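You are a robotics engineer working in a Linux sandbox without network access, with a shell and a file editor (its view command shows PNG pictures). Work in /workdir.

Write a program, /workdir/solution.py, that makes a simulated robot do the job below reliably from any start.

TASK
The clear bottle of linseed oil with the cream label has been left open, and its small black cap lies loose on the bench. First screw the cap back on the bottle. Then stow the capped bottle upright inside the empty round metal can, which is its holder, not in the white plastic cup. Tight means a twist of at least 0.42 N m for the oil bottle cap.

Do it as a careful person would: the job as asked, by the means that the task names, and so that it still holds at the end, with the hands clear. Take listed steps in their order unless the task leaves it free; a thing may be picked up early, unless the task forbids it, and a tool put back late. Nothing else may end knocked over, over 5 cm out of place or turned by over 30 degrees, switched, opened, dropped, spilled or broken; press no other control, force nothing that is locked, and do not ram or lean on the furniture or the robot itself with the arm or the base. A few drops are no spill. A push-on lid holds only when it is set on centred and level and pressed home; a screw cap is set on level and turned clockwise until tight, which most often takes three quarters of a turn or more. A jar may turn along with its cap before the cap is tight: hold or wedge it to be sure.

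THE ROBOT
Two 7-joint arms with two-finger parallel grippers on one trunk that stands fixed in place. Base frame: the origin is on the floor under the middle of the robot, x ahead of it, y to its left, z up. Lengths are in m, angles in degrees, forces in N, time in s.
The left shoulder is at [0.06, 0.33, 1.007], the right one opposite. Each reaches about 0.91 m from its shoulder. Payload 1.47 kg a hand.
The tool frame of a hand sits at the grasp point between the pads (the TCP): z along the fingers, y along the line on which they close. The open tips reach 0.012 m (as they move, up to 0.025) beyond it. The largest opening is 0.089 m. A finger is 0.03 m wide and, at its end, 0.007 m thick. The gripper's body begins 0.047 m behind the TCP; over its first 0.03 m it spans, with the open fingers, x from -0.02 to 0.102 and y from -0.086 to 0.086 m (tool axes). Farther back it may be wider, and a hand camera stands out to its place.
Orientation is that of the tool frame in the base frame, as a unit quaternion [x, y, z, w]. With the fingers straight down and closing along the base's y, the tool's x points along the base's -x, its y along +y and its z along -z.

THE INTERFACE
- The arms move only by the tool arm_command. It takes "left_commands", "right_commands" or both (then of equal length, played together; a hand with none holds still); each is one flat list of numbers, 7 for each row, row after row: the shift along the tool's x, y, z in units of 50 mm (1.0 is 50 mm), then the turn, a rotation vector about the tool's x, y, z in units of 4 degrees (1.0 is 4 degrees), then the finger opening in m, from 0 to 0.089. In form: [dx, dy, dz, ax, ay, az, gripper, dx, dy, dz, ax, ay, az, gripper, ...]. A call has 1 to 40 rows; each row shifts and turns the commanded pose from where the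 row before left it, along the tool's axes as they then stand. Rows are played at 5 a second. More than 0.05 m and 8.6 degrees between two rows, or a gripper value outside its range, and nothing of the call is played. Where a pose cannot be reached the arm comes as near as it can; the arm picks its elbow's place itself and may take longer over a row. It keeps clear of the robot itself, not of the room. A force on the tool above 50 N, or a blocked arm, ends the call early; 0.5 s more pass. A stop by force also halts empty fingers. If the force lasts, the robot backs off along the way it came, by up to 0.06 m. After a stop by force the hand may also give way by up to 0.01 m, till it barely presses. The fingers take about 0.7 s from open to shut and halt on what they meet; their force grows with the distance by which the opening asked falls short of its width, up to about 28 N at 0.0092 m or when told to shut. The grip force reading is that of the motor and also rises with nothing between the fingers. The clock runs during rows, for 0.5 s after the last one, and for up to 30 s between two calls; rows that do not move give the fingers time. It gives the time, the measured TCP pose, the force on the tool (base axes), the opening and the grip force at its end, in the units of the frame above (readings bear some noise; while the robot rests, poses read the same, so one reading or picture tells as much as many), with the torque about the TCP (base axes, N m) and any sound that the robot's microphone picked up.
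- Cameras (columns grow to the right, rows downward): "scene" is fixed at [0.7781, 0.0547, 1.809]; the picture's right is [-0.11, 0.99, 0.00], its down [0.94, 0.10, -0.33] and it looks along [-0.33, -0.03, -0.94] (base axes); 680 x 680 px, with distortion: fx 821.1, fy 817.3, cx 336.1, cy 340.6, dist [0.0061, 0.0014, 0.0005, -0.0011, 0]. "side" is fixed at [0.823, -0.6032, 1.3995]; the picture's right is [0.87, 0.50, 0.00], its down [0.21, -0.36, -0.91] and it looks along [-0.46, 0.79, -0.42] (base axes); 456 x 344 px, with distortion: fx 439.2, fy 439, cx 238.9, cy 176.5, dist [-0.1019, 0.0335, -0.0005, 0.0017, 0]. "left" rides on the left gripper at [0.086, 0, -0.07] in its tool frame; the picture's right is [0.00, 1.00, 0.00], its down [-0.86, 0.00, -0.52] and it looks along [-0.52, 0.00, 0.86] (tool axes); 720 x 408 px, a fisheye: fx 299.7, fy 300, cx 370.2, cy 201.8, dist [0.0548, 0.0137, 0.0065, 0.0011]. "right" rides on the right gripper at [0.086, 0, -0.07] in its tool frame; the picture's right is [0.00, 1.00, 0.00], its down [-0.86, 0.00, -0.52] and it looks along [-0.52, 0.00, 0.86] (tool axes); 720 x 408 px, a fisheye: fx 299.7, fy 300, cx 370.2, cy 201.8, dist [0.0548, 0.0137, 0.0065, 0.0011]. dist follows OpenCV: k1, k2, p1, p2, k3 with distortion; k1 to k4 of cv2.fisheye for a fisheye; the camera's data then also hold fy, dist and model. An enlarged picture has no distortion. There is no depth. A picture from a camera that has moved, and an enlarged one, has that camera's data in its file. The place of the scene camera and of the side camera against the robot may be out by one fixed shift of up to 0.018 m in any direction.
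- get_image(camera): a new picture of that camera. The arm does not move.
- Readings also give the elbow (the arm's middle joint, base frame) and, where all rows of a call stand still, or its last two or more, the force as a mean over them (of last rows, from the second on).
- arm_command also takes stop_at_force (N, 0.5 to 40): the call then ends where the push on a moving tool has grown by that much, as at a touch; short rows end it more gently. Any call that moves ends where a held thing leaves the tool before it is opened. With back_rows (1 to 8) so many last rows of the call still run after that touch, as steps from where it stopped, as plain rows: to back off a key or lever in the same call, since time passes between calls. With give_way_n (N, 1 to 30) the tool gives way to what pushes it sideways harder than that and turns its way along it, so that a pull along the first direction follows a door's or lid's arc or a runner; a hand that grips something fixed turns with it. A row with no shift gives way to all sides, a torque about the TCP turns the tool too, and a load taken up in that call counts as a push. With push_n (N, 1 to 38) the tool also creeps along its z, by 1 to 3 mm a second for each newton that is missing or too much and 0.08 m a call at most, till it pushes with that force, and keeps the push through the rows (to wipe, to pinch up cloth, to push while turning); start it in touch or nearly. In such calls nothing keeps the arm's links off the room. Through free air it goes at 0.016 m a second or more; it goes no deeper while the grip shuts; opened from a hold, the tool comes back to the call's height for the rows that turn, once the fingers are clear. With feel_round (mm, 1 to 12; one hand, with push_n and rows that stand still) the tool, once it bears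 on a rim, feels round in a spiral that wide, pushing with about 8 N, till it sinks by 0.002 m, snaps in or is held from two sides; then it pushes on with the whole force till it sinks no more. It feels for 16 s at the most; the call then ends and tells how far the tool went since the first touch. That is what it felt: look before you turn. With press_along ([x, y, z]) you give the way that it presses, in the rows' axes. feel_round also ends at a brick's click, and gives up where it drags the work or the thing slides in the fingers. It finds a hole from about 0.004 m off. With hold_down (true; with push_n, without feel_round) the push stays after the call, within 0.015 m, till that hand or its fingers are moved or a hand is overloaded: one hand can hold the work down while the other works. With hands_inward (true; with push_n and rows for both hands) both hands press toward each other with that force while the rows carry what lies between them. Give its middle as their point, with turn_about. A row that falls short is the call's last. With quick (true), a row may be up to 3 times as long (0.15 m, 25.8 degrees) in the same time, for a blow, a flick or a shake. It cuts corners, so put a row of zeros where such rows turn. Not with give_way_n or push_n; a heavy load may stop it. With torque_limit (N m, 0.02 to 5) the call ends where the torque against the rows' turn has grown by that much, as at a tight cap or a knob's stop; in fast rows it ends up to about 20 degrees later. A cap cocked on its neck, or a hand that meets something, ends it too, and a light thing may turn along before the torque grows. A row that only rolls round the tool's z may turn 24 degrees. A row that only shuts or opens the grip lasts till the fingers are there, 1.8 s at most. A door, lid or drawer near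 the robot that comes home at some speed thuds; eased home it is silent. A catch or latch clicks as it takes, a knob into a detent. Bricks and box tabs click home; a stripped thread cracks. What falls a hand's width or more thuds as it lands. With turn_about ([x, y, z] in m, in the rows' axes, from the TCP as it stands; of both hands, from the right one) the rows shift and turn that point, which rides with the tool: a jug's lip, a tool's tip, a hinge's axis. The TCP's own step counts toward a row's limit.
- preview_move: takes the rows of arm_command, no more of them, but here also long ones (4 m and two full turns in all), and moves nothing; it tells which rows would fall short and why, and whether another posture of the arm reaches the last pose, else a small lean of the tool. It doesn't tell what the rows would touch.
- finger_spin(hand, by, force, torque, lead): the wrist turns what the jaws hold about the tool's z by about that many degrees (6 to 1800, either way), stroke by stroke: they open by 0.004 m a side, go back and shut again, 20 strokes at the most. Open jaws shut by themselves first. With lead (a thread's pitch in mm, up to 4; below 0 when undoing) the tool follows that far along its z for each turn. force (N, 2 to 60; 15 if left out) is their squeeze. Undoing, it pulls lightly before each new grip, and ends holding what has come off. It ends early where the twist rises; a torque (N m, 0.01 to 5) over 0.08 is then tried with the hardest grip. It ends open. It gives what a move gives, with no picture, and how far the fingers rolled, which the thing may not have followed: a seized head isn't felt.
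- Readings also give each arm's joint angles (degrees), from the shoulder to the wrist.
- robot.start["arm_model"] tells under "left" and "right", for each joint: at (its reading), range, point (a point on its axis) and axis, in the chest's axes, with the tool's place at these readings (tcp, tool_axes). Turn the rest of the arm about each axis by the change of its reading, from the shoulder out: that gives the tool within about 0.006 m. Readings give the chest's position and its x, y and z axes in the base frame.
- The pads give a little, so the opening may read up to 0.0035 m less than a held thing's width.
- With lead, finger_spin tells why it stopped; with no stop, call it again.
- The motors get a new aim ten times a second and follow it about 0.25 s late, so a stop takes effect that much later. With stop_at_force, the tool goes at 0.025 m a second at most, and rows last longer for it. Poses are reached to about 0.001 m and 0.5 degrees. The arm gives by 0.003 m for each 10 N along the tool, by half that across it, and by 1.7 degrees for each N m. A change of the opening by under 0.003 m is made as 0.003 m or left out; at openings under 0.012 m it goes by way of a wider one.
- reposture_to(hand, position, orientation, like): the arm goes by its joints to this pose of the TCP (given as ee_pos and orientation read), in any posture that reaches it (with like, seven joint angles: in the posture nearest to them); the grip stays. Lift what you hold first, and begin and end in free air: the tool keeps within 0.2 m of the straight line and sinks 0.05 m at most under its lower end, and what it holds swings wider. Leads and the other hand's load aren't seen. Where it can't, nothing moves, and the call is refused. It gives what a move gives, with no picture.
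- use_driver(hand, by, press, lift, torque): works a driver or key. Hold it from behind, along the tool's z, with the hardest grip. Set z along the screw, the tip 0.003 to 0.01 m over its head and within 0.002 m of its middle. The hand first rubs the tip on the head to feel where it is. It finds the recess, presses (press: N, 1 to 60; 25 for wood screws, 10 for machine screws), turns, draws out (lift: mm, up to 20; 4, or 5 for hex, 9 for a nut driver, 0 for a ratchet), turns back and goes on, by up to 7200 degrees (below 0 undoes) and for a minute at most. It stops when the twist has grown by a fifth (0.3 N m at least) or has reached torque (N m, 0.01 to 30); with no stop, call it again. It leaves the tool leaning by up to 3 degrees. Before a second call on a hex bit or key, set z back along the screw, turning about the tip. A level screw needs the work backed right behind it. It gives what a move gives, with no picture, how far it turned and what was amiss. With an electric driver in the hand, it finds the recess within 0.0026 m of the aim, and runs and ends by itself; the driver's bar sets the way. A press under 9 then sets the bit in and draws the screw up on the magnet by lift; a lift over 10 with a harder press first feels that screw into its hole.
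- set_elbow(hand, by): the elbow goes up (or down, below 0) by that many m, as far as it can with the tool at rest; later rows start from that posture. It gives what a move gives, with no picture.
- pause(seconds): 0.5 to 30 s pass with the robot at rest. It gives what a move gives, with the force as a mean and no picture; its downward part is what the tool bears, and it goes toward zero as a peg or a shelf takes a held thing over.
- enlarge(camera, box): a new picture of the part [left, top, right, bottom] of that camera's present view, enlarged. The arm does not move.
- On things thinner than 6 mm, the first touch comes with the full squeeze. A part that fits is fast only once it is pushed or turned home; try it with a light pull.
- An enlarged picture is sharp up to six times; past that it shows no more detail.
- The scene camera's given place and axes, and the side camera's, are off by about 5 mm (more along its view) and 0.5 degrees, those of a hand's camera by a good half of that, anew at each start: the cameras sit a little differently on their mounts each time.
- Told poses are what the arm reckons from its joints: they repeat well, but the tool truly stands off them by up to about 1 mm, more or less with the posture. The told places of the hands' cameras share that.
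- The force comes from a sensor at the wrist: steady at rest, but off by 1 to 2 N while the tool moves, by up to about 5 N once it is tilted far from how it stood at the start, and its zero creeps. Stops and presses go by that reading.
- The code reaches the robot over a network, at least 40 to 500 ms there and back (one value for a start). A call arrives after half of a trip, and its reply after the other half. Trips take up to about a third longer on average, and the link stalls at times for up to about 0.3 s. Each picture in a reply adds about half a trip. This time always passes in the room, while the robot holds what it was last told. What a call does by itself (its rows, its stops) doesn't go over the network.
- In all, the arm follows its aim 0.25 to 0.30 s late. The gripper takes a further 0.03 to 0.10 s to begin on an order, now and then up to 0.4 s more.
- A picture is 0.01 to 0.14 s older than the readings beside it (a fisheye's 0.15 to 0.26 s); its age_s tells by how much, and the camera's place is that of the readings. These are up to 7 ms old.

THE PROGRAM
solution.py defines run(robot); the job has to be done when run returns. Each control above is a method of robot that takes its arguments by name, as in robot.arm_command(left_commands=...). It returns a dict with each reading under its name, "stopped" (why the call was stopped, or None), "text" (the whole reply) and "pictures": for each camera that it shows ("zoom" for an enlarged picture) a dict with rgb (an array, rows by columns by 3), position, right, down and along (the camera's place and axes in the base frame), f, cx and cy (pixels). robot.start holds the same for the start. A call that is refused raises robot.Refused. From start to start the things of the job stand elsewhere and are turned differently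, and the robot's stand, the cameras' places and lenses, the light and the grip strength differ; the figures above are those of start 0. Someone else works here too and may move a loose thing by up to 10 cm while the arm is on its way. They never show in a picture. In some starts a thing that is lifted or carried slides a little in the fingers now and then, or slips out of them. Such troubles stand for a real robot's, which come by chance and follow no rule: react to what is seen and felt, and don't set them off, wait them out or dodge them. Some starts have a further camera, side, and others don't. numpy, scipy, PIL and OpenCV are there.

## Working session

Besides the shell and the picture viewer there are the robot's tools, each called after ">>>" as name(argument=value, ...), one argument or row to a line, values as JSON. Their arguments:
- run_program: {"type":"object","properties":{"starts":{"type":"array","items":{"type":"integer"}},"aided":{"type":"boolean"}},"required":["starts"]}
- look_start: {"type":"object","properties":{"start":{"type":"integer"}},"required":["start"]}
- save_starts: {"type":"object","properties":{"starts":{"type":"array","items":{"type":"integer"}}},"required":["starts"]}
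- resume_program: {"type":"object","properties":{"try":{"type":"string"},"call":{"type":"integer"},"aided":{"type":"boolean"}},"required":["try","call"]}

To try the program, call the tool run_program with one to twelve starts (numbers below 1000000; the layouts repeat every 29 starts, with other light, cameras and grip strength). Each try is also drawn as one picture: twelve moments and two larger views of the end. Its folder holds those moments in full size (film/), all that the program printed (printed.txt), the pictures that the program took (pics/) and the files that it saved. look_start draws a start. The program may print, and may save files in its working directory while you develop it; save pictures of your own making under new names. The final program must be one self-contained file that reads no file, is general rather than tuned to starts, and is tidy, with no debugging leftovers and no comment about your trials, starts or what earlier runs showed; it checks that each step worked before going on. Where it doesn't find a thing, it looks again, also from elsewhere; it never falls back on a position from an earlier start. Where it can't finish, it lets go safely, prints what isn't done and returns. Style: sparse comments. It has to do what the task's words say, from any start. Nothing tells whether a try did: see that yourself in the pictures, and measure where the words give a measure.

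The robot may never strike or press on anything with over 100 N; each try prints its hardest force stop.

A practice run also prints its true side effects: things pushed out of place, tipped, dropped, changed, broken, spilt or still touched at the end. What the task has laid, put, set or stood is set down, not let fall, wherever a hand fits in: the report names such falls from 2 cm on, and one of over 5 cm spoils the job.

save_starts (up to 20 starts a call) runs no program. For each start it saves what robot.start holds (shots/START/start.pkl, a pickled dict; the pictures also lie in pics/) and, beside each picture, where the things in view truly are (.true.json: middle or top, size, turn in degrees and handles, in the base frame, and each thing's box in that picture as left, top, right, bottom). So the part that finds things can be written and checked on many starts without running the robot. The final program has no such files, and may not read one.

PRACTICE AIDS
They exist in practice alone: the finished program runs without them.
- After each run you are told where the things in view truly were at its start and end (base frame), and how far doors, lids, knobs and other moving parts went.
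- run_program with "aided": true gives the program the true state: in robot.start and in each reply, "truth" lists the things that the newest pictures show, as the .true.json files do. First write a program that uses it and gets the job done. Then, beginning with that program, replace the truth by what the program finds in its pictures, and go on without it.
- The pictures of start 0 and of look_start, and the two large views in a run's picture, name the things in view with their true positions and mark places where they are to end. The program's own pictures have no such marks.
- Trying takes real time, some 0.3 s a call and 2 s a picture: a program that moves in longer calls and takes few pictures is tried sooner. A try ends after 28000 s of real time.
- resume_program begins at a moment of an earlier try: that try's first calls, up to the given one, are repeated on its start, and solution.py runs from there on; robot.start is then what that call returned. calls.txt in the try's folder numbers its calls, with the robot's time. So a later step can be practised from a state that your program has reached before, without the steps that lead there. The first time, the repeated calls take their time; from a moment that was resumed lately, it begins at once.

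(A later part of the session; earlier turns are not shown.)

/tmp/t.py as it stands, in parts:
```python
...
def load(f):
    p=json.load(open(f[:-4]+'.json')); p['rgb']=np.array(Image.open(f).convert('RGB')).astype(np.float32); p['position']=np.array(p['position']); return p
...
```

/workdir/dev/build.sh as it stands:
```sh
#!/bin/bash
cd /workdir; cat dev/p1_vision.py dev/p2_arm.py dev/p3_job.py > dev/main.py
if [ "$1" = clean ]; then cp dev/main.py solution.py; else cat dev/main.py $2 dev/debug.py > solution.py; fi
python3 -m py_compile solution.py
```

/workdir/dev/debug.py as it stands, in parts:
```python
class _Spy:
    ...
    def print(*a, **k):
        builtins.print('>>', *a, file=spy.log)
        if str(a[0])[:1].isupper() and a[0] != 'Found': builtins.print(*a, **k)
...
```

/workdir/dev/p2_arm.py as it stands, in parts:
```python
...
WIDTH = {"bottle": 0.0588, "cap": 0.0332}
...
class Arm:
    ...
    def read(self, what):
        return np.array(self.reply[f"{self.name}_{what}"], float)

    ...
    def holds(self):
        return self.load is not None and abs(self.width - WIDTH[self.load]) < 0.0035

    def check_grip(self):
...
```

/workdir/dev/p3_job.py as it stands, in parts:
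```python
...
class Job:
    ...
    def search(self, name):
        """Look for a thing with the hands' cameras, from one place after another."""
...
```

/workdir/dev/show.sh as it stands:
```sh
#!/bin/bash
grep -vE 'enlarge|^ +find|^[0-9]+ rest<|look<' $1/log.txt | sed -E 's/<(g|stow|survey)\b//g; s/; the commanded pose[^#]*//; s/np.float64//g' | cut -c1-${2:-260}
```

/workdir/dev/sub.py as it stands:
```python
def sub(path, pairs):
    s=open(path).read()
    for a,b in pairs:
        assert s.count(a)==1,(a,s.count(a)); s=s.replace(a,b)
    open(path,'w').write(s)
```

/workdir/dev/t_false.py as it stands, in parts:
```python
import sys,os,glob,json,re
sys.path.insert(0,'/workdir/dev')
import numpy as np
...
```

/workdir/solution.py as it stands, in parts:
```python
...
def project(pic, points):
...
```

>>> run_program(
  starts=[2,4,13,21,25,28,97,117,119,333,356,364],
  aided=true,
)

```text
start 2: the program ran to its end; ended at 232 s after 138 calls; force stops 0; side effects: none; picture: runs/052_start2/film.png
truly, at the start (base frame, m): linseed oil bottle middle [0.72, 0.071, 0.964], turned -157.0 degrees; quench can middle [0.493, -0.062, 0.925], turned 32.0 degrees; oil bottle cap middle [0.55, 0.2, 0.888], turned 180.0 degrees
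truly, at the end (base frame, m): linseed oil bottle middle [0.492, -0.061, 0.968], turned 166.0 degrees; quench can middle [0.493, -0.062, 0.925], turned 32.0 degrees; oil bottle cap middle [0.492, -0.061, 1.048], turned -62.0 degrees; vice jaw middle [0.433, 0.62, 0.95], slid to -0.0 (shut 0.0, open 0.08); cordless drill middle [0.722, -0.496, 0.991], turned -120.0 degrees; vice screw bar middle [0.358, 0.62, 0.926], turned to 0.0 degrees (shut 0.0, open 200.0)
truly, parts that move: vice jaw slides from 0 (shut) to 80 (open) mm: -0 at the start, -0 to -0 on the way, -0 at the end; vice screw bar turns from 0 (shut) to 200 (open) degrees: 0 at the start, 0 to 0 on the way, 0 at the end
Setback: stopped in row 6 (right hand): the held thing left the tool; the commanded pose is now the measured one
Done: the cap is tight and the bottle stands in the can.

start 4: the program ran to its end; ended at 208 s after 121 calls; force stops 0; side effects: none; picture: runs/052_start4/film.png
truly, at the start (base frame, m): linseed oil bottle middle [0.776, 0.147, 0.964], turned 5.0 degrees; quench can middle [0.522, -0.245, 0.925], turned 112.0 degrees; vice jaw middle [0.483, 0.62, 0.95], slid to -0.0 (shut 0.0, open 0.08); vice screw bar middle [0.408, 0.62, 0.926], turned to 0.0 degrees (shut 0.0, open 200.0); mixing cup middle [0.68, -0.05, 0.918], turned 180.0 degrees
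truly, at the end (base frame, m): linseed oil bottle middle [0.522, -0.247, 0.968], turned -65.0 degrees; quench can middle [0.522, -0.245, 0.925], turned 112.0 degrees; oil bottle cap middle [0.522, -0.247, 1.048], turned -99.0 degrees; vice jaw middle [0.483, 0.62, 0.95], slid to -0.0 (shut 0.0, open 0.08); vice screw bar middle [0.408, 0.62, 0.926], turned to 0.0 degrees (shut 0.0, open 200.0); cordless drill middle [0.772, -0.496, 0.991], turned -120.0 degrees
truly, parts that move: vice jaw slides from 0 (shut) to 80 (open) mm: -0 at the start, -0 to -0 on the way, -0 at the end; vice screw bar turns from 0 (shut) to 200 (open) degrees: 0 at the start, 0 to 0 on the way, 0 at the end; left side bench drawer slides from 0 (shut) to 385 (open) mm: 0 at the start, 0 to 0 on the way, 0 at the end
Done: the cap is tight and the bottle stands in the can.

start 13: the program ran to its end; ended at 257 s after 154 calls; force stops 0; side effects: none; picture: runs/052_start13/film.png
truly, at the start (base frame, m): linseed oil bottle middle [0.743, 0.102, 0.964], turned 68.0 degrees; quench can middle [0.599, -0.411, 0.925], turned -15.0 degrees; oil bottle cap middle [0.6, 0.2, 0.888], turned 180.0 degrees
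truly, at the end (base frame, m): linseed oil bottle middle [0.597, -0.411, 0.968], turned 7.0 degrees; quench can middle [0.599, -0.411, 0.925], turned -15.0 degrees; oil bottle cap middle [0.597, -0.411, 1.048], turned -99.0 degrees; vice jaw middle [0.483, 0.62, 0.95], slid to -0.0 (shut 0.0, open 0.08); vice screw bar middle [0.408, 0.62, 0.926], turned to 0.0 degrees (shut 0.0, open 200.0); cordless drill middle [0.772, -0.496, 0.991], turned -120.0 degrees
truly, parts that move: vice jaw slides from 0 (shut) to 80 (open) mm: -0 at the start, -0 to -0 on the way, -0 at the end; vice screw bar turns from 0 (shut) to 200 (open) degrees: 0 at the start, 0 to 0 on the way, 0 at the end; left side bench drawer slides from 0 (shut) to 385 (open) mm: 0 at the start, 0 to 0 on the way, 0 at the end
Setback: the bottle is not held as it should be
Done: the cap is tight and the bottle stands in the can.

start 21: the program ran to its end; ended at 217 s after 125 calls; force stops 0; side effects: none; picture: runs/052_start21/film.png
truly, at the start (base frame, m): linseed oil bottle middle [0.644, 0.046, 0.964], turned -36.0 degrees; quench can middle [0.713, -0.231, 0.925], turned 76.0 degrees
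truly, at the end (base frame, m): linseed oil bottle middle [0.713, -0.231, 0.968], turned -39.0 degrees; quench can middle [0.713, -0.231, 0.925], turned 76.0 degrees; oil bottle cap middle [0.713, -0.231, 1.048], turned -64.0 degrees; vice jaw middle [0.433, 0.62, 0.95], slid to -0.0 (shut 0.0, open 0.08); cordless drill middle [0.722, -0.496, 0.991], turned -120.0 degrees; vice screw bar middle [0.358, 0.62, 0.926], turned to 0.0 degrees (shut 0.0, open 200.0)
truly, parts that move: vice jaw slides from 0 (shut) to 80 (open) mm: -0 at the start, -0 to -0 on the way, -0 at the end; vice screw bar turns from 0 (shut) to 200 (open) degrees: 0 at the start, 0 to 0 on the way, 0 at the end
Done: the cap is tight and the bottle stands in the can.

start 25: the program ran to its end; ended at 214 s after 127 calls; force stops 0; side effects: none; picture: runs/052_start25/film.png
truly, at the start (base frame, m): linseed oil bottle middle [0.805, 0.114, 0.964], turned -126.0 degrees; quench can middle [0.752, -0.227, 0.925], turned 71.0 degrees; vice screw bar middle [0.408, 0.62, 0.926], turned to 0.0 degrees (shut 0.0, open 200.0); vice jaw middle [0.483, 0.62, 0.95], slid to -0.0 (shut 0.0, open 0.08)
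truly, at the end (base frame, m): linseed oil bottle middle [0.751, -0.226, 0.968], turned -161.0 degrees; quench can middle [0.752, -0.227, 0.925], turned 71.0 degrees; oil bottle cap middle [0.751, -0.226, 1.048], turned -67.0 degrees; vice jaw middle [0.483, 0.62, 0.95], slid to -0.0 (shut 0.0, open 0.08); vice screw bar middle [0.408, 0.62, 0.926], turned to 0.0 degrees (shut 0.0, open 200.0); cordless drill middle [0.772, -0.496, 0.991], turned -120.0 degrees
truly, parts that move: vice screw bar turns from 0 (shut) to 200 (open) degrees: 0 at the start, 0 to 0 on the way, 0 at the end; vice jaw slides from 0 (shut) to 80 (open) mm: -0 at the start, -0 to -0 on the way, -0 at the end; left side bench drawer slides from 0 (shut) to 385 (open) mm: 0 at the start, 0 to 0 on the way, 0 at the end
Done: the cap is tight and the bottle stands in the can.

start 28: the program ran to its end; ended at 209 s after 127 calls; force stops 0; side effects: none; picture: runs/052_start28/film.png
truly, at the start (base frame, m): linseed oil bottle middle [0.675, 0.045, 0.964], turned 43.0 degrees; quench can middle [0.704, -0.233, 0.925], turned -30.0 degrees
truly, at the end (base frame, m): linseed oil bottle middle [0.704, -0.233, 0.968], turned 30.0 degrees; quench can middle [0.704, -0.233, 0.925], turned -30.0 degrees; oil bottle cap middle [0.704, -0.233, 1.048], turned -68.0 degrees; vice jaw middle [0.483, 0.62, 0.95], slid to -0.0 (shut 0.0, open 0.08); vice screw bar middle [0.408, 0.62, 0.926], turned to 0.0 degrees (shut 0.0, open 200.0); cordless drill middle [0.772, -0.496, 0.991], turned -120.0 degrees
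truly, parts that move: vice jaw slides from 0 (shut) to 80 (open) mm: -0 at the start, -0 to -0 on the way, -0 at the end; vice screw bar turns from 0 (shut) to 200 (open) degrees: 0 at the start, 0 to 0 on the way, 0 at the end; left side bench drawer slides from 0 (shut) to 385 (open) mm: 0 at the start, 0 to 0 on the way, 0 at the end; right side bench drawer slides from 0 (shut) to 385 (open) mm: 0 at the start, 0 to 0 on the way, 0 at the end
Done: the cap is tight and the bottle stands in the can.

start 97: the program ran to its end; ended at 229 s after 136 calls; force stops 0; side effects: none; picture: runs/052_start97/film.png
truly, at the start (base frame, m): linseed oil bottle middle [0.717, 0.189, 0.964], turned -54.0 degrees; quench can middle [0.582, -0.247, 0.925], turned -46.0 degrees; vice screw bar middle [0.358, 0.67, 0.926], turned to 0.0 degrees (shut 0.0, open 200.0); vice jaw middle [0.433, 0.67, 0.95], slid to -0.0 (shut 0.0, open 0.08); mixing cup middle [0.63, 0.0, 0.918], turned 180.0 degrees
truly, at the end (base frame, m): linseed oil bottle middle [0.581, -0.243, 0.968], turned -139.0 degrees; quench can middle [0.582, -0.247, 0.925], turned -46.0 degrees; oil bottle cap middle [0.581, -0.243, 1.048], turned -110.0 degrees; cordless drill middle [0.722, -0.446, 0.991], turned -120.0 degrees; vice jaw middle [0.433, 0.67, 0.95], slid to -0.0 (shut 0.0, open 0.08); vice screw bar middle [0.358, 0.67, 0.926], turned to 0.0 degrees (shut 0.0, open 200.0)
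truly, parts that move: vice screw bar turns from 0 (shut) to 200 (open) degrees: 0 at the start, 0 to 0 on the way, 0 at the end; vice jaw slides from 0 (shut) to 80 (open) mm: -0 at the start, -0 to -0 on the way, -0 at the end; left side bench drawer slides from 0 (shut) to 385 (open) mm: 0 at the start, 0 to 0 on the way, 0 at the end
Setback: the bottle did not come to rest on the bench
Done: the cap is tight and the bottle stands in the can.

start 117: the program ran to its end; ended at 319 s after 182 calls; force stops 0; side effects: none; picture: runs/052_start117/film.png
truly, at the start (base frame, m): linseed oil bottle middle [0.793, 0.023, 0.964], turned -132.0 degrees; quench can middle [0.561, -0.036, 0.925], turned -119.0 degrees; oil bottle cap middle [0.6, 0.15, 0.888], turned 180.0 degrees
truly, at the end (base frame, m): linseed oil bottle middle [0.561, -0.035, 0.968], turned -134.0 degrees; quench can middle [0.561, -0.036, 0.925], turned -119.0 degrees; vice jaw middle [0.483, 0.57, 0.95], slid to -0.0 (shut 0.0, open 0.08); oil bottle cap middle [0.561, -0.035, 1.048], turned -158.0 degrees; vice screw bar middle [0.408, 0.57, 0.926], turned to 0.0 degrees (shut 0.0, open 200.0)
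truly, parts that move: vice jaw slides from 0 (shut) to 80 (open) mm: -0 at the start, -0 to -0 on the way, -0 at the end; vice screw bar turns from 0 (shut) to 200 (open) degrees: 0 at the start, 0 to 0 on the way, 0 at the end; left side bench drawer slides from 0 (shut) to 385 (open) mm: 0 at the start, 0 to 0 on the way, 0 at the end
Setback: stopped in row 5 (right hand): the held thing left the tool; the commanded pose is now the measured one
Done: the cap is tight and the bottle stands in the can.

start 119: the program ran to its end; ended at 188 s after 132 calls; force stops 0; side effects: none; picture: runs/052_start119/film.png
truly, at the start (base frame, m): linseed oil bottle middle [0.774, 0.171, 0.964], turned -15.0 degrees; quench can middle [0.651, -0.257, 0.925], turned -21.0 degrees; vice screw bar middle [0.358, 0.62, 0.926], turned to 0.0 degrees (shut 0.0, open 200.0); vice jaw middle [0.433, 0.62, 0.95], slid to -0.0 (shut 0.0, open 0.08); mixing cup middle [0.63, -0.05, 0.918], turned 180.0 degrees
truly, at the end (base frame, m): linseed oil bottle middle [0.65, -0.257, 0.968], turned -78.0 degrees; quench can middle [0.651, -0.257, 0.925], turned -21.0 degrees; oil bottle cap middle [0.65, -0.257, 1.048], turned -72.0 degrees; vice jaw middle [0.433, 0.62, 0.95], slid to -0.0 (shut 0.0, open 0.08); cordless drill middle [0.722, -0.496, 0.991], turned -120.0 degrees; vice screw bar middle [0.358, 0.62, 0.926], turned to 0.0 degrees (shut 0.0, open 200.0)
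truly, parts that move: vice screw bar turns from 0 (shut) to 200 (open) degrees: 0 at the start, 0 to 0 on the way, 0 at the end; vice jaw slides from 0 (shut) to 80 (open) mm: -0 at the start, -0 to -0 on the way, -0 at the end; left side bench drawer slides from 0 (shut) to 385 (open) mm: 0 at the start, 0 to 0 on the way, 0 at the end
Done: the cap is tight and the bottle stands in the can.

start 333: the program ran to its end; ended at 207 s after 129 calls; force stops 0; side effects: none; picture: runs/052_start333/film.png
truly, at the start (base frame, m): linseed oil bottle middle [0.602, 0.008, 0.964], turned 115.0 degrees; quench can middle [0.516, -0.316, 0.925], turned 4.0 degrees; oil bottle cap middle [0.55, 0.15, 0.888], turned -180.0 degrees
truly, at the end (base frame, m): linseed oil bottle middle [0.518, -0.319, 0.968], turned 41.0 degrees; quench can middle [0.516, -0.316, 0.925], turned 4.0 degrees; oil bottle cap middle [0.518, -0.319, 1.048], turned -128.0 degrees; vice jaw middle [0.433, 0.57, 0.95], slid to -0.0 (shut 0.0, open 0.08); vice screw bar middle [0.358, 0.57, 0.926], turned to 0.0 degrees (shut 0.0, open 200.0); cordless drill middle [0.722, -0.546, 0.991], turned -120.0 degrees; mixing cup middle [0.63, -0.1, 0.918], turned -180.0 degrees
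truly, parts that move: vice jaw slides from 0 (shut) to 80 (open) mm: -0 at the start, -0 to -0 on the way, -0 at the end; vice screw bar turns from 0 (shut) to 200 (open) degrees: 0 at the start, 0 to 0 on the way, 0 at the end
Setback: the left hand fell short of its aim
Done: the cap is tight and the bottle stands in the can.

start 356: the program ran to its end; ended at 574 s after 389 calls; force stops 0; side effects: none; picture: runs/052_start356/film.png
truly, at the start (base frame, m): linseed oil bottle middle [0.723, 0.221, 0.964], turned -62.0 degrees; quench can middle [0.571, -0.312, 0.925], turned 84.0 degrees; vice jaw middle [0.433, 0.67, 0.95], slid to -0.0 (shut 0.0, open 0.08); vice screw bar middle [0.358, 0.67, 0.926], turned to 0.0 degrees (shut 0.0, open 200.0); mixing cup middle [0.63, 0.0, 0.918], turned 180.0 degrees
truly, at the end (base frame, m): linseed oil bottle middle [0.572, -0.313, 0.968], turned -153.0 degrees; quench can middle [0.571, -0.312, 0.925], turned 84.0 degrees; oil bottle cap middle [0.572, -0.313, 1.048], turned -13.0 degrees; cordless drill middle [0.722, -0.446, 0.991], turned -120.0 degrees; vice jaw middle [0.433, 0.67, 0.95], slid to -0.0 (shut 0.0, open 0.08); vice screw bar middle [0.358, 0.67, 0.926], turned to 0.0 degrees (shut 0.0, open 200.0)
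truly, parts that move: vice jaw slides from 0 (shut) to 80 (open) mm: -0 at the start, -0 to -0 on the way, -0 at the end; vice screw bar turns from 0 (shut) to 200 (open) degrees: 0 at the start, 0 to 0 on the way, 0 at the end
Setback: the cap has slid in the fingers
Setback: the cap has slid in the fingers
Setback: the cap has slid in the fingers
Setback: the cap has slid in the fingers
Done: the cap is tight and the bottle stands in the can.

start 364: the program ran to its end; ended at 320 s after 180 calls; force stops 0; side effects: none; picture: runs/052_start364/film.png
truly, at the start (base frame, m): linseed oil bottle middle [0.658, 0.164, 0.964], turned -171.0 degrees; quench can middle [0.57, -0.403, 0.925], turned -82.0 degrees
truly, at the end (base frame, m): linseed oil bottle middle [0.574, -0.405, 0.968], turned 106.0 degrees; quench can middle [0.57, -0.403, 0.925], turned -82.0 degrees; oil bottle cap middle [0.574, -0.405, 1.048], turned -125.0 degrees; vice jaw middle [0.433, 0.62, 0.95], slid to -0.0 (shut 0.0, open 0.08); cordless drill middle [0.722, -0.496, 0.991], turned -120.0 degrees; vice screw bar middle [0.358, 0.62, 0.926], turned to 0.0 degrees (shut 0.0, open 200.0)
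truly, parts that move: vice jaw slides from 0 (shut) to 80 (open) mm: -0 at the start, -0 to -0 on the way, -0 at the end; vice screw bar turns from 0 (shut) to 200 (open) degrees: 0 at the start, 0 to 0 on the way, 0 at the end; left side bench drawer slides from 0 (shut) to 385 (open) mm: 0 at the start, 0 to 0 on the way, 0 at the end
Setback: the bottle is not held as it should be
Setback: stopped in row 7 (right hand): the held thing left the tool; the commanded pose is now the measured one
Done: the cap is tight and the bottle stands in the can.
```

```bash
cd /workdir && f(){ dev/show.sh runs/052_start$1 400 | sed -E 's/stopped in row ([0-9]+) \([a-z]+ hand\)/row\1/; s/the force on the tool changed by as much as was asked/TOUCH/; s/the held thing left the tool/LEFT/' | grep -B$2 -A$3 "$4" | cut -c1-240; }; echo == 333; f 333 6 3 "Setback"; echo == 356;  f 356 4 0 "Setback" | sed -E 's/ q\[[^]]*\]//'; echo == 117; f 117 2 2 "Setback"| sed -E 's/ q\[[^]]*\]//'; grep -h ">> screw_stroke\|>> tighten" runs/05[012]_*/log.txt | awk '{printf "%s ", $3} END{print ""}'
```

```text
== 333
24 set_grip<clasp<pick_bottle<move_bottle<bring_bottle  t39.5 l [0.6022,0.0094,0.9809] F[0.3,-0.4,1.3] w0.0649 g0.1 q[51,17,-25,132,-12,-32,15] 
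25 set_grip<clasp<pick_bottle<move_bottle<bring_bottle  t41.4 l [0.6023,0.0086,0.9813] F[-0.4,-0.4,3.7] w0.0592 g27.8 q[51,17,-25,132,-12,-32,15]  #bottle[0.603,0.009,0.964]^1
26 move<bring_over<carry<move_bottle<bring_bottle  t43.0 l [0.6022,0.0094,1.0254] F[0.3,0.0,-0.8] w0.0592 g27.7 q[51,10,-25,131,-13,-24,14]  #bottle[0.604,0.009,0.982]^1
27 move<convey<bring_over<carry<move_bottle<bring_bottle  t44.6 l [0.5623,-0.0004,1.0266] F[0.6,1.6,3.5] w0.0564 g3.0 q[56,5,-25,138,-7,-26,7]  #bottle[0.566,0.003,0.964]^1
28 move<convey<bring_over<carry<move_bottle<bring_bottle  t46.1 l [0.5229,-0.0106,1.0307] F[2.5,0.4,6.7] w0.0452 g23.6 q[60,0,-23,143,2,-26,-1]  #bottle[0.528,-0.01,0.966]^6
30 move<convey<bring_over<carry<move_bottle<bring_bottle  t48.3 l [0.5214,-0.0116,1.0313] F[2.4,2.3,14.0] w0.0449 g22.7 q[59,0,-23,143,-1,-27,1]  #bottle[0.526,-0.011,0.966]^7
>> Setback: the left hand fell short of its aim
32 lower<clear_hand  t50.9 l [0.5217,-0.0123,1.0309] F[0.3,-0.1,2.8] w0.0449 g22.8 q[59,0,-23,143,-2,-28,1] row3: TOUCH#bottle[0.527,-0.012,0.966]^7
33 set_grip<let_go<withdraw<park<clear_hand  t52.4 l [0.5216,-0.0124,1.0305] F[-0.1,-0.1,1.0] w0.0887 g0.1 q[59,0,-23,143,-2,-28,1]  #bottle[0.537,-0.01,0.964]^0
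34 move<withdraw<park<clear_hand  t54.0 l [0.485,0.0142,1.0526] F[0.1,-0.2,0.7] w0.0887 g0.1 q[57,-12,-16,151,12,-24,-12] 
== 356
71 set_grip<clasp<pick_cap  t96.7 l [0.5489,0.2513,0.9061] F[0.2,-0.1,0.3] w0.0336 g28.4  #cap[0.549,0.25,0.888]^0
72 move<seat_cap  t98.7 l [0.5489,0.2506,1.1137] F[0.3,0.2,0.1] w0.0336 g27.9  #cap[0.549,0.249,1.096]^0
73 move<seat_cap  t100.6 l [0.5325,0.0764,1.1137] F[0.4,-0.1,0.3] w0.0326 g27.7  #cap[0.534,0.075,1.102]^1
>> cap depth 0.0202 edge 0.213
>> Setback: the cap has slid in the fingers
--
138 set_grip<clasp<pick_cap  t192.7 l [0.5505,0.2503,0.9056] F[0.6,0.4,0.8] w0.0333 g27.4  #cap[0.55,0.249,0.888]^0
139 move<seat_cap  t194.8 l [0.5509,0.2508,1.1135] F[0.4,0.2,0.1] w0.0333 g28.2  #cap[0.551,0.249,1.088]^1
140 move<seat_cap  t196.6 l [0.5336,0.0777,1.1136] F[0.3,0.2,0.5] w0.0333 g27.6  #cap[0.535,0.076,1.088]^1
>> cap depth 0.034 edge 0.1995
>> Setback: the cap has slid in the fingers
--
206 set_grip<clasp<pick_cap  t292.5 l [0.5513,0.2506,0.9069] F[0.1,0.3,0.3] w0.0333 g27.7  #cap[0.551,0.249,0.888]^0
207 move<seat_cap  t294.5 l [0.5513,0.2506,1.1135] F[0.2,0.3,-0.7] w0.0333 g28.2  #cap[0.551,0.249,1.097]^0
208 move<seat_cap  t296.3 l [0.5336,0.0777,1.1147] F[0.5,-0.1,0.6] w0.0333 g28.0  #cap[0.534,0.077,1.102]^0
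>> cap depth 0.0212 edge 0.2132
>> Setback: the cap has slid in the fingers
--
266 set_grip<clasp<pick_cap  t381.8 l [0.5501,0.2514,0.906] F[0.1,0.4,0.0] w0.0333 g28.0  #cap[0.55,0.25,0.888]^0
267 move<seat_cap  t383.8 l [0.5498,0.2512,1.1139] F[-0.5,0.3,0.3] w0.0333 g27.5  #bottle[0.534,0.079,0.964]^0 #cap[0.55,0.25,1.087]^0
268 move<seat_cap  t385.8 l [0.5329,0.0778,1.1146] F[-0.5,0.6,0.6] w0.0333 g28.2  #cap[0.534,0.076,1.088]^0
>> cap depth 0.0354 edge 0.1991
>> Setback: the cap has slid in the fingers
== 117
133 set_grip<clasp<pick_bottle  t238.8 r [0.5446,0.1015,0.9927] F[3.2,0.8,0.3] w0.058 g27.7 
134 move<bring_over  t240.5 r [0.544,0.1021,1.0475] F[3.1,1.5,0.2] w0.0332 g28.1 row5: LEFT#bottle[0.548,0.107,0.964]^0 #cap[0.548,0.107,1.044]^0
>> Setback: row5: LEFT
136 lower<clear_hand  t243.2 r [0.5437,0.1022,1.0475] F[3.4,0.9,0.8] w0.0332 g27.5 row3: TOUCH
137 set_grip<let_go<withdraw<park<clear_hand  t244.8 r [0.5437,0.1023,1.0473] F[3.3,0.9,0.2] w0.0888 g0.2 
0.65 263 0.7 264 0.62 263 0.66 264 0.66 264 0.66 263 0.71 264 0.67 263 0.67 263 0.64 260 0.61 261 0.69 264 0.61 261 0.69 264 0.65 259 0.65 263 0.67 263 0.67 263 0.68 264 0.69 264 0.7 264 0.68 263 0.67 264 0.61 264 0.61 261 0.66 263 0.68 264 0.7 264 0.7 263 0.66 264 0.68 264 0.61 260 
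```

```bash
cd /workdir && python3 - <<'E'
import re,glob,numpy as np
lo=[];allg=[]
for f in glob.glob('runs/0[345]*/log.txt'):
    for l in open(f):
        m=re.match(r'(\d+) (\S+)\s+t\S+ [lr] \[[^\]]*\] F\[[^\]]*\] w(\S+) g(\S+)',l)
        if not m or 'let_go' in m[2] or 'withdraw' in m[2] or 'park' in m[2] or 'travel' in m[2]: continue
        w,g=float(m[3]),float(m[4])
        if re.search('clasp|convey|bring_over|carry|seat_cap|screw|touch_down|take_back|lower<stow',m[2]) and min(abs(w-.0588),abs(w-.0332))<.0035:
            allg.append(g)
            if g<22: lo.append((f[5:-8],m[1],m[2][:50],w,g))
print(len(allg),np.percentile(allg,[0.5,2,50,100])); [print(x) for x in lo]
E
python3 - <<'E'
import sys; sys.path.insert(0,'/workdir/dev')
from sub import sub
sub('/workdir/dev/p2_arm.py',[
("""        return self.load is not None and abs(self.width - WIDTH[self.load]) < 0.0035
""","""        return self.load is not None and abs(self.width - WIDTH[self.load]) < 0.0035 and self.read("grasp_force") > 8
""")])
E
```

```text
3286 [22.97 25.2  27.8  29.  ]
('033_start97', '132', 'move<carry<upset', 0.0332, 0.7)
('042_start236', '182', 'move<seat_cap', 0.0319, 2.1)
('033_start5', '178', 'move<carry<set_cap_aside<rec', 0.0326, 16.5)
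('046_start334', '23', 'move<carry<move_bottle<bring_bottle', 0.0584, 1.3)
('038_start246', '22', 'move<carry<move_bottle<bring_bottle', 0.0592, 12.9)
('052_start2', '100', 'move<bring_over<stow', 0.0336, 21.1)
('036_start236', '64', 'move<seat_cap', 0.0336, 21.7)
('038_start99', '97', 'move<carry<move_bottle<stow', 0.058, 1.2)
('051_start4', '103', 'move<bring_over<stow', 0.0328, 21.9)
('033_start117', '288', 'move<carry<set_cap_aside<rec', 0.0336, 5.7)
('031_start97', '50', 'move<carry<set_cap_aside<rec', 0.0332, 0.0)
('031_start97', '156', 'move<carry<set_cap_aside<rec', 0.0335, 8.7)
('052_start333', '27', 'move<convey<bring_over<carry<move_bottle<bring_bot', 0.0564, 3.0)
```

```bash
cd /workdir && dev/build.sh clean && for p in p1_vision p2_arm p3_job; do cp dev/$p.py dev/${p}_v5.py; done; cp solution.py dev/solution_v5_clean.py; md5sum solution.py; grep -c "open(\|truth" solution.py; python3 - <<'E'
import ast,re
src=open('/workdir/solution.py').read(); t=ast.parse(src)
names=[n.name for n in ast.walk(t) if isinstance(n,(ast.FunctionDef,ast.ClassDef))]+[x.id for n in t.body if isinstance(n,ast.Assign) for tg in n.targets for x in ast.walk(tg) if isinstance(x,ast.Name)]
print('unused:',[n for n in names if len(re.findall(r'\b'+n+r'\b',src))<2])
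E
ls runs | sed 's/.*start//' | sort -nu | awk '$1>=377' | tr '\n' ' '; ls shots | sort -n | tail -1
```

```text
84c65ed7c09d984300447521203e6b0d  solution.py
0
unused: []
377 378 379 251
```

>>> run_program(
  starts=[380,381,382,383,384,385,386,387,388,389,390,391],
)

```text
start 380: the program ran to its end; ended at 215 s after 121 calls; force stops 0; side effects: none; picture: runs/053_start380/film.png
truly, at the start (base frame, m): linseed oil bottle middle [0.774, 0.171, 0.964], turned -15.0 degrees; quench can middle [0.651, -0.257, 0.925], turned -21.0 degrees; vice screw bar middle [0.358, 0.62, 0.926], turned to 0.0 degrees (shut 0.0, open 200.0); vice jaw middle [0.433, 0.62, 0.95], slid to -0.0 (shut 0.0, open 0.08)
truly, at the end (base frame, m): linseed oil bottle middle [0.65, -0.258, 0.968], turned -66.0 degrees; quench can middle [0.651, -0.257, 0.925], turned -21.0 degrees; oil bottle cap middle [0.65, -0.258, 1.048], turned -81.0 degrees; vice jaw middle [0.433, 0.62, 0.95], slid to -0.0 (shut 0.0, open 0.08); cordless drill middle [0.722, -0.496, 0.991], turned -120.0 degrees; vice screw bar middle [0.358, 0.62, 0.926], turned to 0.0 degrees (shut 0.0, open 200.0)
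truly, parts that move: vice screw bar turns from 0 (shut) to 200 (open) degrees: 0 at the start, 0 to 0 on the way, 0 at the end; vice jaw slides from 0 (shut) to 80 (open) mm: -0 at the start, -0 to -0 on the way, -0 at the end; left side bench drawer slides from 0 (shut) to 385 (open) mm: 0 at the start, 0 to 0 on the way, 0 at the end
Done: the cap is tight and the bottle stands in the can.

start 381: the program ran to its end; ended at 182 s after 126 calls; force stops 0; side effects: none; picture: runs/053_start381/film.png
truly, at the start (base frame, m): linseed oil bottle middle [0.776, 0.147, 0.964], turned 5.0 degrees; quench can middle [0.522, -0.245, 0.925], turned 112.0 degrees
truly, at the end (base frame, m): linseed oil bottle middle [0.523, -0.246, 0.968], turned -6.0 degrees; quench can middle [0.522, -0.245, 0.925], turned 112.0 degrees; oil bottle cap middle [0.523, -0.246, 1.048], turned -36.0 degrees; vice jaw middle [0.483, 0.62, 0.95], slid to -0.0 (shut 0.0, open 0.08); vice screw bar middle [0.408, 0.62, 0.926], turned to 0.0 degrees (shut 0.0, open 200.0); cordless drill middle [0.772, -0.496, 0.991], turned -120.0 degrees
truly, parts that move: vice jaw slides from 0 (shut) to 80 (open) mm: -0 at the start, -0 to -0 on the way, -0 at the end; vice screw bar turns from 0 (shut) to 200 (open) degrees: 0 at the start, 0 to 0 on the way, 0 at the end; left side bench drawer slides from 0 (shut) to 385 (open) mm: 0 at the start, 0 to 0 on the way, 0 at the end
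Done: the cap is tight and the bottle stands in the can.

start 382: the program ran to its end; ended at 180 s after 123 calls; force stops 0; side effects: none; picture: runs/053_start382/film.png
truly, at the start (base frame, m): linseed oil bottle middle [0.677, 0.184, 0.964], turned 100.0 degrees; quench can middle [0.498, -0.286, 0.925], turned 28.0 degrees; vice jaw middle [0.433, 0.62, 0.95], slid to -0.0 (shut 0.0, open 0.08); vice screw bar middle [0.358, 0.62, 0.926], turned to 0.0 degrees (shut 0.0, open 200.0)
truly, at the end (base frame, m): linseed oil bottle middle [0.498, -0.287, 0.968], turned 8.0 degrees; quench can middle [0.498, -0.286, 0.925], turned 28.0 degrees; oil bottle cap middle [0.498, -0.287, 1.048], turned -133.0 degrees; vice jaw middle [0.433, 0.62, 0.95], slid to -0.0 (shut 0.0, open 0.08); cordless drill middle [0.722, -0.496, 0.991], turned -120.0 degrees; vice screw bar middle [0.358, 0.62, 0.926], turned to 0.0 degrees (shut 0.0, open 200.0)
truly, parts that move: vice jaw slides from 0 (shut) to 80 (open) mm: -0 at the start, -0 to -0 on the way, -0 at the end; vice screw bar turns from 0 (shut) to 200 (open) degrees: 0 at the start, 0 to 0 on the way, 0 at the end
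Done: the cap is tight and the bottle stands in the can.

start 383: the program ran to its end; ended at 184 s after 129 calls; force stops 0; side effects: none; picture: runs/053_start383/film.png
truly, at the start (base frame, m): linseed oil bottle middle [0.61, 0.112, 0.964], turned -14.0 degrees; quench can middle [0.512, -0.332, 0.925], turned 31.0 degrees; oil bottle cap middle [0.55, 0.2, 0.888], turned 180.0 degrees; mixing cup middle [0.63, -0.05, 0.918], turned 180.0 degrees
truly, at the end (base frame, m): linseed oil bottle middle [0.508, -0.333, 0.968], turned -95.0 degrees; quench can middle [0.512, -0.332, 0.925], turned 31.0 degrees; oil bottle cap middle [0.508, -0.333, 1.048], turned -121.0 degrees; vice jaw middle [0.433, 0.62, 0.95], slid to -0.0 (shut 0.0, open 0.08); cordless drill middle [0.722, -0.496, 0.991], turned -120.0 degrees; vice screw bar middle [0.358, 0.62, 0.926], turned to 0.0 degrees (shut 0.0, open 200.0)
truly, parts that move: vice jaw slides from 0 (shut) to 80 (open) mm: -0 at the start, -0 to -0 on the way, -0 at the end; vice screw bar turns from 0 (shut) to 200 (open) degrees: 0 at the start, 0 to 0 on the way, 0 at the end
Setback: the bottle did not come to rest on the bench
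Done: the cap is tight and the bottle stands in the can.

start 384: the program ran to its end; ended at 278 s after 159 calls; force stops 0; side effects: none; picture: runs/053_start384/film.png
truly, at the start (base frame, m): linseed oil bottle middle [0.706, 0.043, 0.964], turned 126.0 degrees; quench can middle [0.757, -0.247, 0.925], turned -62.0 degrees; oil bottle cap middle [0.55, 0.2, 0.888], turned 180.0 degrees; mixing cup middle [0.63, -0.05, 0.918], turned 180.0 degrees
truly, at the end (base frame, m): linseed oil bottle middle [0.763, -0.246, 0.968], turned 82.0 degrees; quench can middle [0.757, -0.247, 0.925], turned -62.0 degrees; oil bottle cap middle [0.763, -0.246, 1.048], turned -87.0 degrees; vice jaw middle [0.433, 0.62, 0.95], slid to -0.0 (shut 0.0, open 0.08); cordless drill middle [0.722, -0.496, 0.991], turned -120.0 degrees; vice screw bar middle [0.358, 0.62, 0.926], turned to 0.0 degrees (shut 0.0, open 200.0)
truly, parts that move: vice jaw slides from 0 (shut) to 80 (open) mm: -0 at the start, -0 to -0 on the way, -0 at the end; vice screw bar turns from 0 (shut) to 200 (open) degrees: 0 at the start, 0 to 0 on the way, 0 at the end; left side bench drawer slides from 0 (shut) to 385 (open) mm: 0 at the start, 0 to 0 on the way, 0 at the end; right side bench drawer slides from 0 (shut) to 385 (open) mm: 0 at the start, 0 to 0 on the way, 0 at the end
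Setback: the bottle did not come to rest on the bench
Setback: stopped in row 9 (right hand): the held thing left the tool; the commanded pose is now the measured one
Done: the cap is tight and the bottle stands in the can.

start 385: the program ran to its end; ended at 200 s after 135 calls; force stops 0; side effects: none; picture: runs/053_start385/film.png
truly, at the start (base frame, m): linseed oil bottle middle [0.723, 0.221, 0.964], turned -62.0 degrees; quench can middle [0.571, -0.312, 0.925], turned 84.0 degrees; vice jaw middle [0.433, 0.67, 0.95], slid to -0.0 (shut 0.0, open 0.08); vice screw bar middle [0.358, 0.67, 0.926], turned to 0.0 degrees (shut 0.0, open 200.0); mixing cup middle [0.63, 0.0, 0.918], turned 180.0 degrees
truly, at the end (base frame, m): linseed oil bottle middle [0.571, -0.311, 0.968], turned -124.0 degrees; quench can middle [0.571, -0.312, 0.925], turned 84.0 degrees; oil bottle cap middle [0.571, -0.311, 1.048], turned -110.0 degrees; cordless drill middle [0.722, -0.446, 0.991], turned -120.0 degrees; vice jaw middle [0.433, 0.67, 0.95], slid to -0.0 (shut 0.0, open 0.08); vice screw bar middle [0.358, 0.67, 0.926], turned to 0.0 degrees (shut 0.0, open 200.0)
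truly, parts that move: vice jaw slides from 0 (shut) to 80 (open) mm: -0 at the start, -0 to -0 on the way, -0 at the end; vice screw bar turns from 0 (shut) to 200 (open) degrees: 0 at the start, 0 to 0 on the way, 0 at the end
Done: the cap is tight and the bottle stands in the can.

start 386: the program ran to its end; ended at 216 s after 145 calls; force stops 0; side effects: none; picture: runs/053_start386/film.png
truly, at the start (base frame, m): linseed oil bottle middle [0.643, 0.055, 0.964], turned -135.0 degrees; quench can middle [0.641, -0.256, 0.925], turned -54.0 degrees; oil bottle cap middle [0.55, 0.2, 0.888], turned 180.0 degrees; mixing cup middle [0.63, -0.05, 0.918], turned 180.0 degrees
truly, at the end (base frame, m): linseed oil bottle middle [0.641, -0.255, 0.968], turned -162.0 degrees; quench can middle [0.641, -0.256, 0.925], turned -54.0 degrees; oil bottle cap middle [0.641, -0.255, 1.048], turned -90.0 degrees; vice jaw middle [0.433, 0.62, 0.95], slid to -0.0 (shut 0.0, open 0.08); cordless drill middle [0.722, -0.496, 0.991], turned -120.0 degrees; vice screw bar middle [0.358, 0.62, 0.926], turned to 0.0 degrees (shut 0.0, open 200.0)
truly, parts that move: vice jaw slides from 0 (shut) to 80 (open) mm: -0 at the start, -0 to -0 on the way, -0 at the end; vice screw bar turns from 0 (shut) to 200 (open) degrees: 0 at the start, 0 to 0 on the way, 0 at the end; left side bench drawer slides from 0 (shut) to 385 (open) mm: 0 at the start, 0 to 0 on the way, 0 at the end; right side bench drawer slides from 0 (shut) to 385 (open) mm: 0 at the start, 0 to 0 on the way, 0 at the end
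Setback: stopped in row 7 (right hand): the held thing left the tool; the commanded pose is now the measured one
Done: the cap is tight and the bottle stands in the can.

start 387: the program ran to its end; ended at 209 s after 133 calls; force stops 0; side effects: none; picture: runs/053_start387/film.png
truly, at the start (base frame, m): linseed oil bottle middle [0.717, 0.189, 0.964], turned -54.0 degrees; quench can middle [0.582, -0.247, 0.925], turned -46.0 degrees; vice screw bar middle [0.358, 0.67, 0.926], turned to 0.0 degrees (shut 0.0, open 200.0); vice jaw middle [0.433, 0.67, 0.95], slid to -0.0 (shut 0.0, open 0.08)
truly, at the end (base frame, m): linseed oil bottle middle [0.583, -0.246, 0.968], turned -135.0 degrees; quench can middle [0.582, -0.247, 0.925], turned -46.0 degrees; oil bottle cap middle [0.583, -0.246, 1.048], turned -98.0 degrees; cordless drill middle [0.722, -0.446, 0.991], turned -120.0 degrees; vice jaw middle [0.433, 0.67, 0.95], slid to -0.0 (shut 0.0, open 0.08); vice screw bar middle [0.358, 0.67, 0.926], turned to 0.0 degrees (shut 0.0, open 200.0)
truly, parts that move: vice screw bar turns from 0 (shut) to 200 (open) degrees: 0 at the start, 0 to 0 on the way, 0 at the end; vice jaw slides from 0 (shut) to 80 (open) mm: -0 at the start, -0 to -0 on the way, -0 at the end; left side bench drawer slides from 0 (shut) to 385 (open) mm: 0 at the start, 0 to 0 on the way, 0 at the end; right side bench drawer slides from 0 (shut) to 385 (open) mm: 0 at the start, 0 to 0 on the way, 0 at the end
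Done: the cap is tight and the bottle stands in the can.

start 388: the program ran to its end; ended at 198 s after 120 calls; force stops 0; side effects: none; picture: runs/053_start388/film.png
truly, at the start (base frame, m): linseed oil bottle middle [0.595, 0.048, 0.964], turned 73.0 degrees; quench can middle [0.507, -0.448, 0.925], turned 36.0 degrees; vice jaw middle [0.433, 0.57, 0.95], slid to -0.0 (shut 0.0, open 0.08); vice screw bar middle [0.358, 0.57, 0.926], turned to 0.0 degrees (shut 0.0, open 200.0)
truly, at the end (base frame, m): linseed oil bottle middle [0.505, -0.45, 0.968], turned -23.0 degrees; quench can middle [0.507, -0.448, 0.925], turned 36.0 degrees; oil bottle cap middle [0.505, -0.45, 1.048], turned -143.0 degrees; vice jaw middle [0.433, 0.57, 0.95], slid to -0.0 (shut 0.0, open 0.08); vice screw bar middle [0.358, 0.57, 0.926], turned to 0.0 degrees (shut 0.0, open 200.0); cordless drill middle [0.722, -0.546, 0.991], turned -120.0 degrees; mixing cup middle [0.63, -0.1, 0.918], turned 180.0 degrees
truly, parts that move: vice jaw slides from 0 (shut) to 80 (open) mm: -0 at the start, -0 to -0 on the way, -0 at the end; vice screw bar turns from 0 (shut) to 200 (open) degrees: 0 at the start, 0 to 0 on the way, 0 at the end; left side bench drawer slides from 0 (shut) to 385 (open) mm: 0 at the start, 0 to 0 on the way, 0 at the end; right side bench drawer slides from 0 (shut) to 385 (open) mm: 0 at the start, 0 to 0 on the way, 0 at the end
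Done: the cap is tight and the bottle stands in the can.

start 389: the program ran to its end; ended at 207 s after 118 calls; force stops 0; side effects: none; picture: runs/053_start389/film.png
truly, at the start (base frame, m): linseed oil bottle middle [0.694, 0.097, 0.964], turned -52.0 degrees; quench can middle [0.54, -0.21, 0.925], turned -135.0 degrees
truly, at the end (base frame, m): linseed oil bottle middle [0.537, -0.208, 0.968], turned -148.0 degrees; quench can middle [0.54, -0.21, 0.925], turned -135.0 degrees; oil bottle cap middle [0.537, -0.208, 1.048], turned -107.0 degrees; cordless drill middle [0.722, -0.446, 0.991], turned -120.0 degrees; vice jaw middle [0.433, 0.67, 0.95], slid to -0.0 (shut 0.0, open 0.08); vice screw bar middle [0.358, 0.67, 0.926], turned to 0.0 degrees (shut 0.0, open 200.0)
truly, parts that move: vice jaw slides from 0 (shut) to 80 (open) mm: -0 at the start, -0 to -0 on the way, -0 at the end; vice screw bar turns from 0 (shut) to 200 (open) degrees: 0 at the start, 0 to 0 on the way, 0 at the end
Done: the cap is tight and the bottle stands in the can.

start 390: the program ran to its end; ended at 402 s after 286 calls; force stops 0; side effects: none; picture: runs/053_start390/film.png
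truly, at the start (base frame, m): linseed oil bottle middle [0.743, 0.102, 0.964], turned 68.0 degrees; quench can middle [0.599, -0.411, 0.925], turned -15.0 degrees; vice jaw middle [0.483, 0.62, 0.95], slid to -0.0 (shut 0.0, open 0.08); vice screw bar middle [0.408, 0.62, 0.926], turned to 0.0 degrees (shut 0.0, open 200.0)
truly, at the end (base frame, m): linseed oil bottle middle [0.603, -0.413, 0.968], turned 4.0 degrees; quench can middle [0.599, -0.411, 0.925], turned -15.0 degrees; oil bottle cap middle [0.603, -0.413, 1.048], turned -83.0 degrees; vice jaw middle [0.483, 0.62, 0.95], slid to -0.0 (shut 0.0, open 0.08); vice screw bar middle [0.408, 0.62, 0.926], turned to 0.0 degrees (shut 0.0, open 200.0); cordless drill middle [0.772, -0.496, 0.991], turned -120.0 degrees
truly, parts that move: vice jaw slides from 0 (shut) to 80 (open) mm: -0 at the start, -0 to -0 on the way, -0 at the end; vice screw bar turns from 0 (shut) to 200 (open) degrees: 0 at the start, 0 to 0 on the way, 0 at the end; left side bench drawer slides from 0 (shut) to 385 (open) mm: 0 at the start, 0 to 0 on the way, 0 at the end; right side bench drawer slides from 0 (shut) to 385 (open) mm: 0 at the start, 0 to 0 on the way, 0 at the end
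Setback: stopped in row 4 (left hand): the held thing left the tool; the commanded pose is now the measured one
Setback: the bottle is not held as it should be
Setback: the bottle is not held as it should be
Setback: the bottle did not come to rest on the bench
Setback: stopped in row 7 (right hand): the held thing left the tool; the commanded pose is now the measured one
Setback: stopped in row 5 (right hand): the held thing left the tool; the commanded pose is now the measured one
Done: the cap is tight and the bottle stands in the can.

start 391: the program ran to its end; ended at 221 s after 143 calls; force stops 0; side effects: none; picture: runs/053_start391/film.png
truly, at the start (base frame, m): linseed oil bottle middle [0.602, 0.008, 0.964], turned 115.0 degrees; quench can middle [0.516, -0.316, 0.925], turned 4.0 degrees; oil bottle cap middle [0.55, 0.15, 0.888], turned 180.0 degrees; mixing cup middle [0.63, -0.1, 0.918], turned 180.0 degrees
truly, at the end (base frame, m): linseed oil bottle middle [0.514, -0.317, 0.968], turned 40.0 degrees; quench can middle [0.516, -0.316, 0.925], turned 4.0 degrees; oil bottle cap middle [0.514, -0.317, 1.048], turned -135.0 degrees; vice jaw middle [0.433, 0.57, 0.95], slid to -0.0 (shut 0.0, open 0.08); vice screw bar middle [0.358, 0.57, 0.926], turned to 0.0 degrees (shut 0.0, open 200.0); cordless drill middle [0.722, -0.546, 0.991], turned -120.0 degrees; mixing cup middle [0.63, -0.1, 0.918], turned 180.0 degrees
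truly, parts that move: vice jaw slides from 0 (shut) to 80 (open) mm: -0 at the start, -0 to -0 on the way, -0 at the end; vice screw bar turns from 0 (shut) to 200 (open) degrees: 0 at the start, 0 to 0 on the way, 0 at the end; left side bench drawer slides from 0 (shut) to 385 (open) mm: 0 at the start, 0 to 0 on the way, 0 at the end
Setback: stopped in row 4 (left hand): the held thing left the tool; the commanded pose is now the measured one
Done: the cap is tight and the bottle stands in the can.
```

```bash
cd /workdir && rm -f /tmp/ends.png /tmp/slips.png && python3 - <<'E'
from PIL import Image, ImageDraw
import glob,os,re
W=Image.new('RGB',(1600,3*400))
for i,s in enumerate(range(380,392)):
    f=sorted(glob.glob(f'runs/053_start{s}/film/*.png'))[-1]
    im=Image.open(f).convert('RGB'); im.thumbnail((400,400)); ImageDraw.Draw(im).text((4,4),str(s),fill='yellow'); W.paste(im,(i%4*400,i//4*400))
W.save('/tmp/ends.png')
import json,sys,numpy as np
sys.path.insert(0,'dev'); from main import project
tiles=[]
for s in (383,384,386,390,391):
    d=f'runs/053_start{s}'
    calls=[l.split() for l in open(d+'/calls.txt') if re.match(r'\d+ ',l)]
    looks=[i for i,c in enumerate(calls) if c[3] in('get_image','enlarge')]
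    files=sorted((f for f in glob.glob(d+'/pics/*.png') if not os.path.basename(f).startswith('000_')),key=lambda f:int(os.path.basename(f).split('_')[0]))
    print(s,len(looks),len(files))
    sv=[(calls[i][1],f) for i,f in zip(looks,files) if 'scene' in f and calls[i-1][3]=='pause'][1:]
    for t,f in sv:
        p=json.load(open(f[:-4]+'.json')); p['position']=np.array(p['position'])
        u,v=project(p,[0.62,0.07,0.93]); h=p['f']*0.2
        im=Image.open(f).convert('RGB').crop((int(u-h),int(v-h),int(u+h),int(v+h))).resize((380,380),Image.LANCZOS); ImageDraw.Draw(im).text((4,4),f'{s} t={t}',fill='yellow'); tiles.append(im)
W=Image.new('RGB',(4*380,(len(tiles)+3)//4*380))
for i,im in enumerate(tiles): W.paste(im,(i%4*380,i//4*380))
W.save('/tmp/slips.png')
E
md5sum solution.py runs/053_start391/solution.py
```

```text
383 43 43
384 52 52
386 48 48
390 118 118
391 50 50
84c65ed7c09d984300447521203e6b0d  solution.py
84c65ed7c09d984300447521203e6b0d  runs/053_start391/solution.py
```

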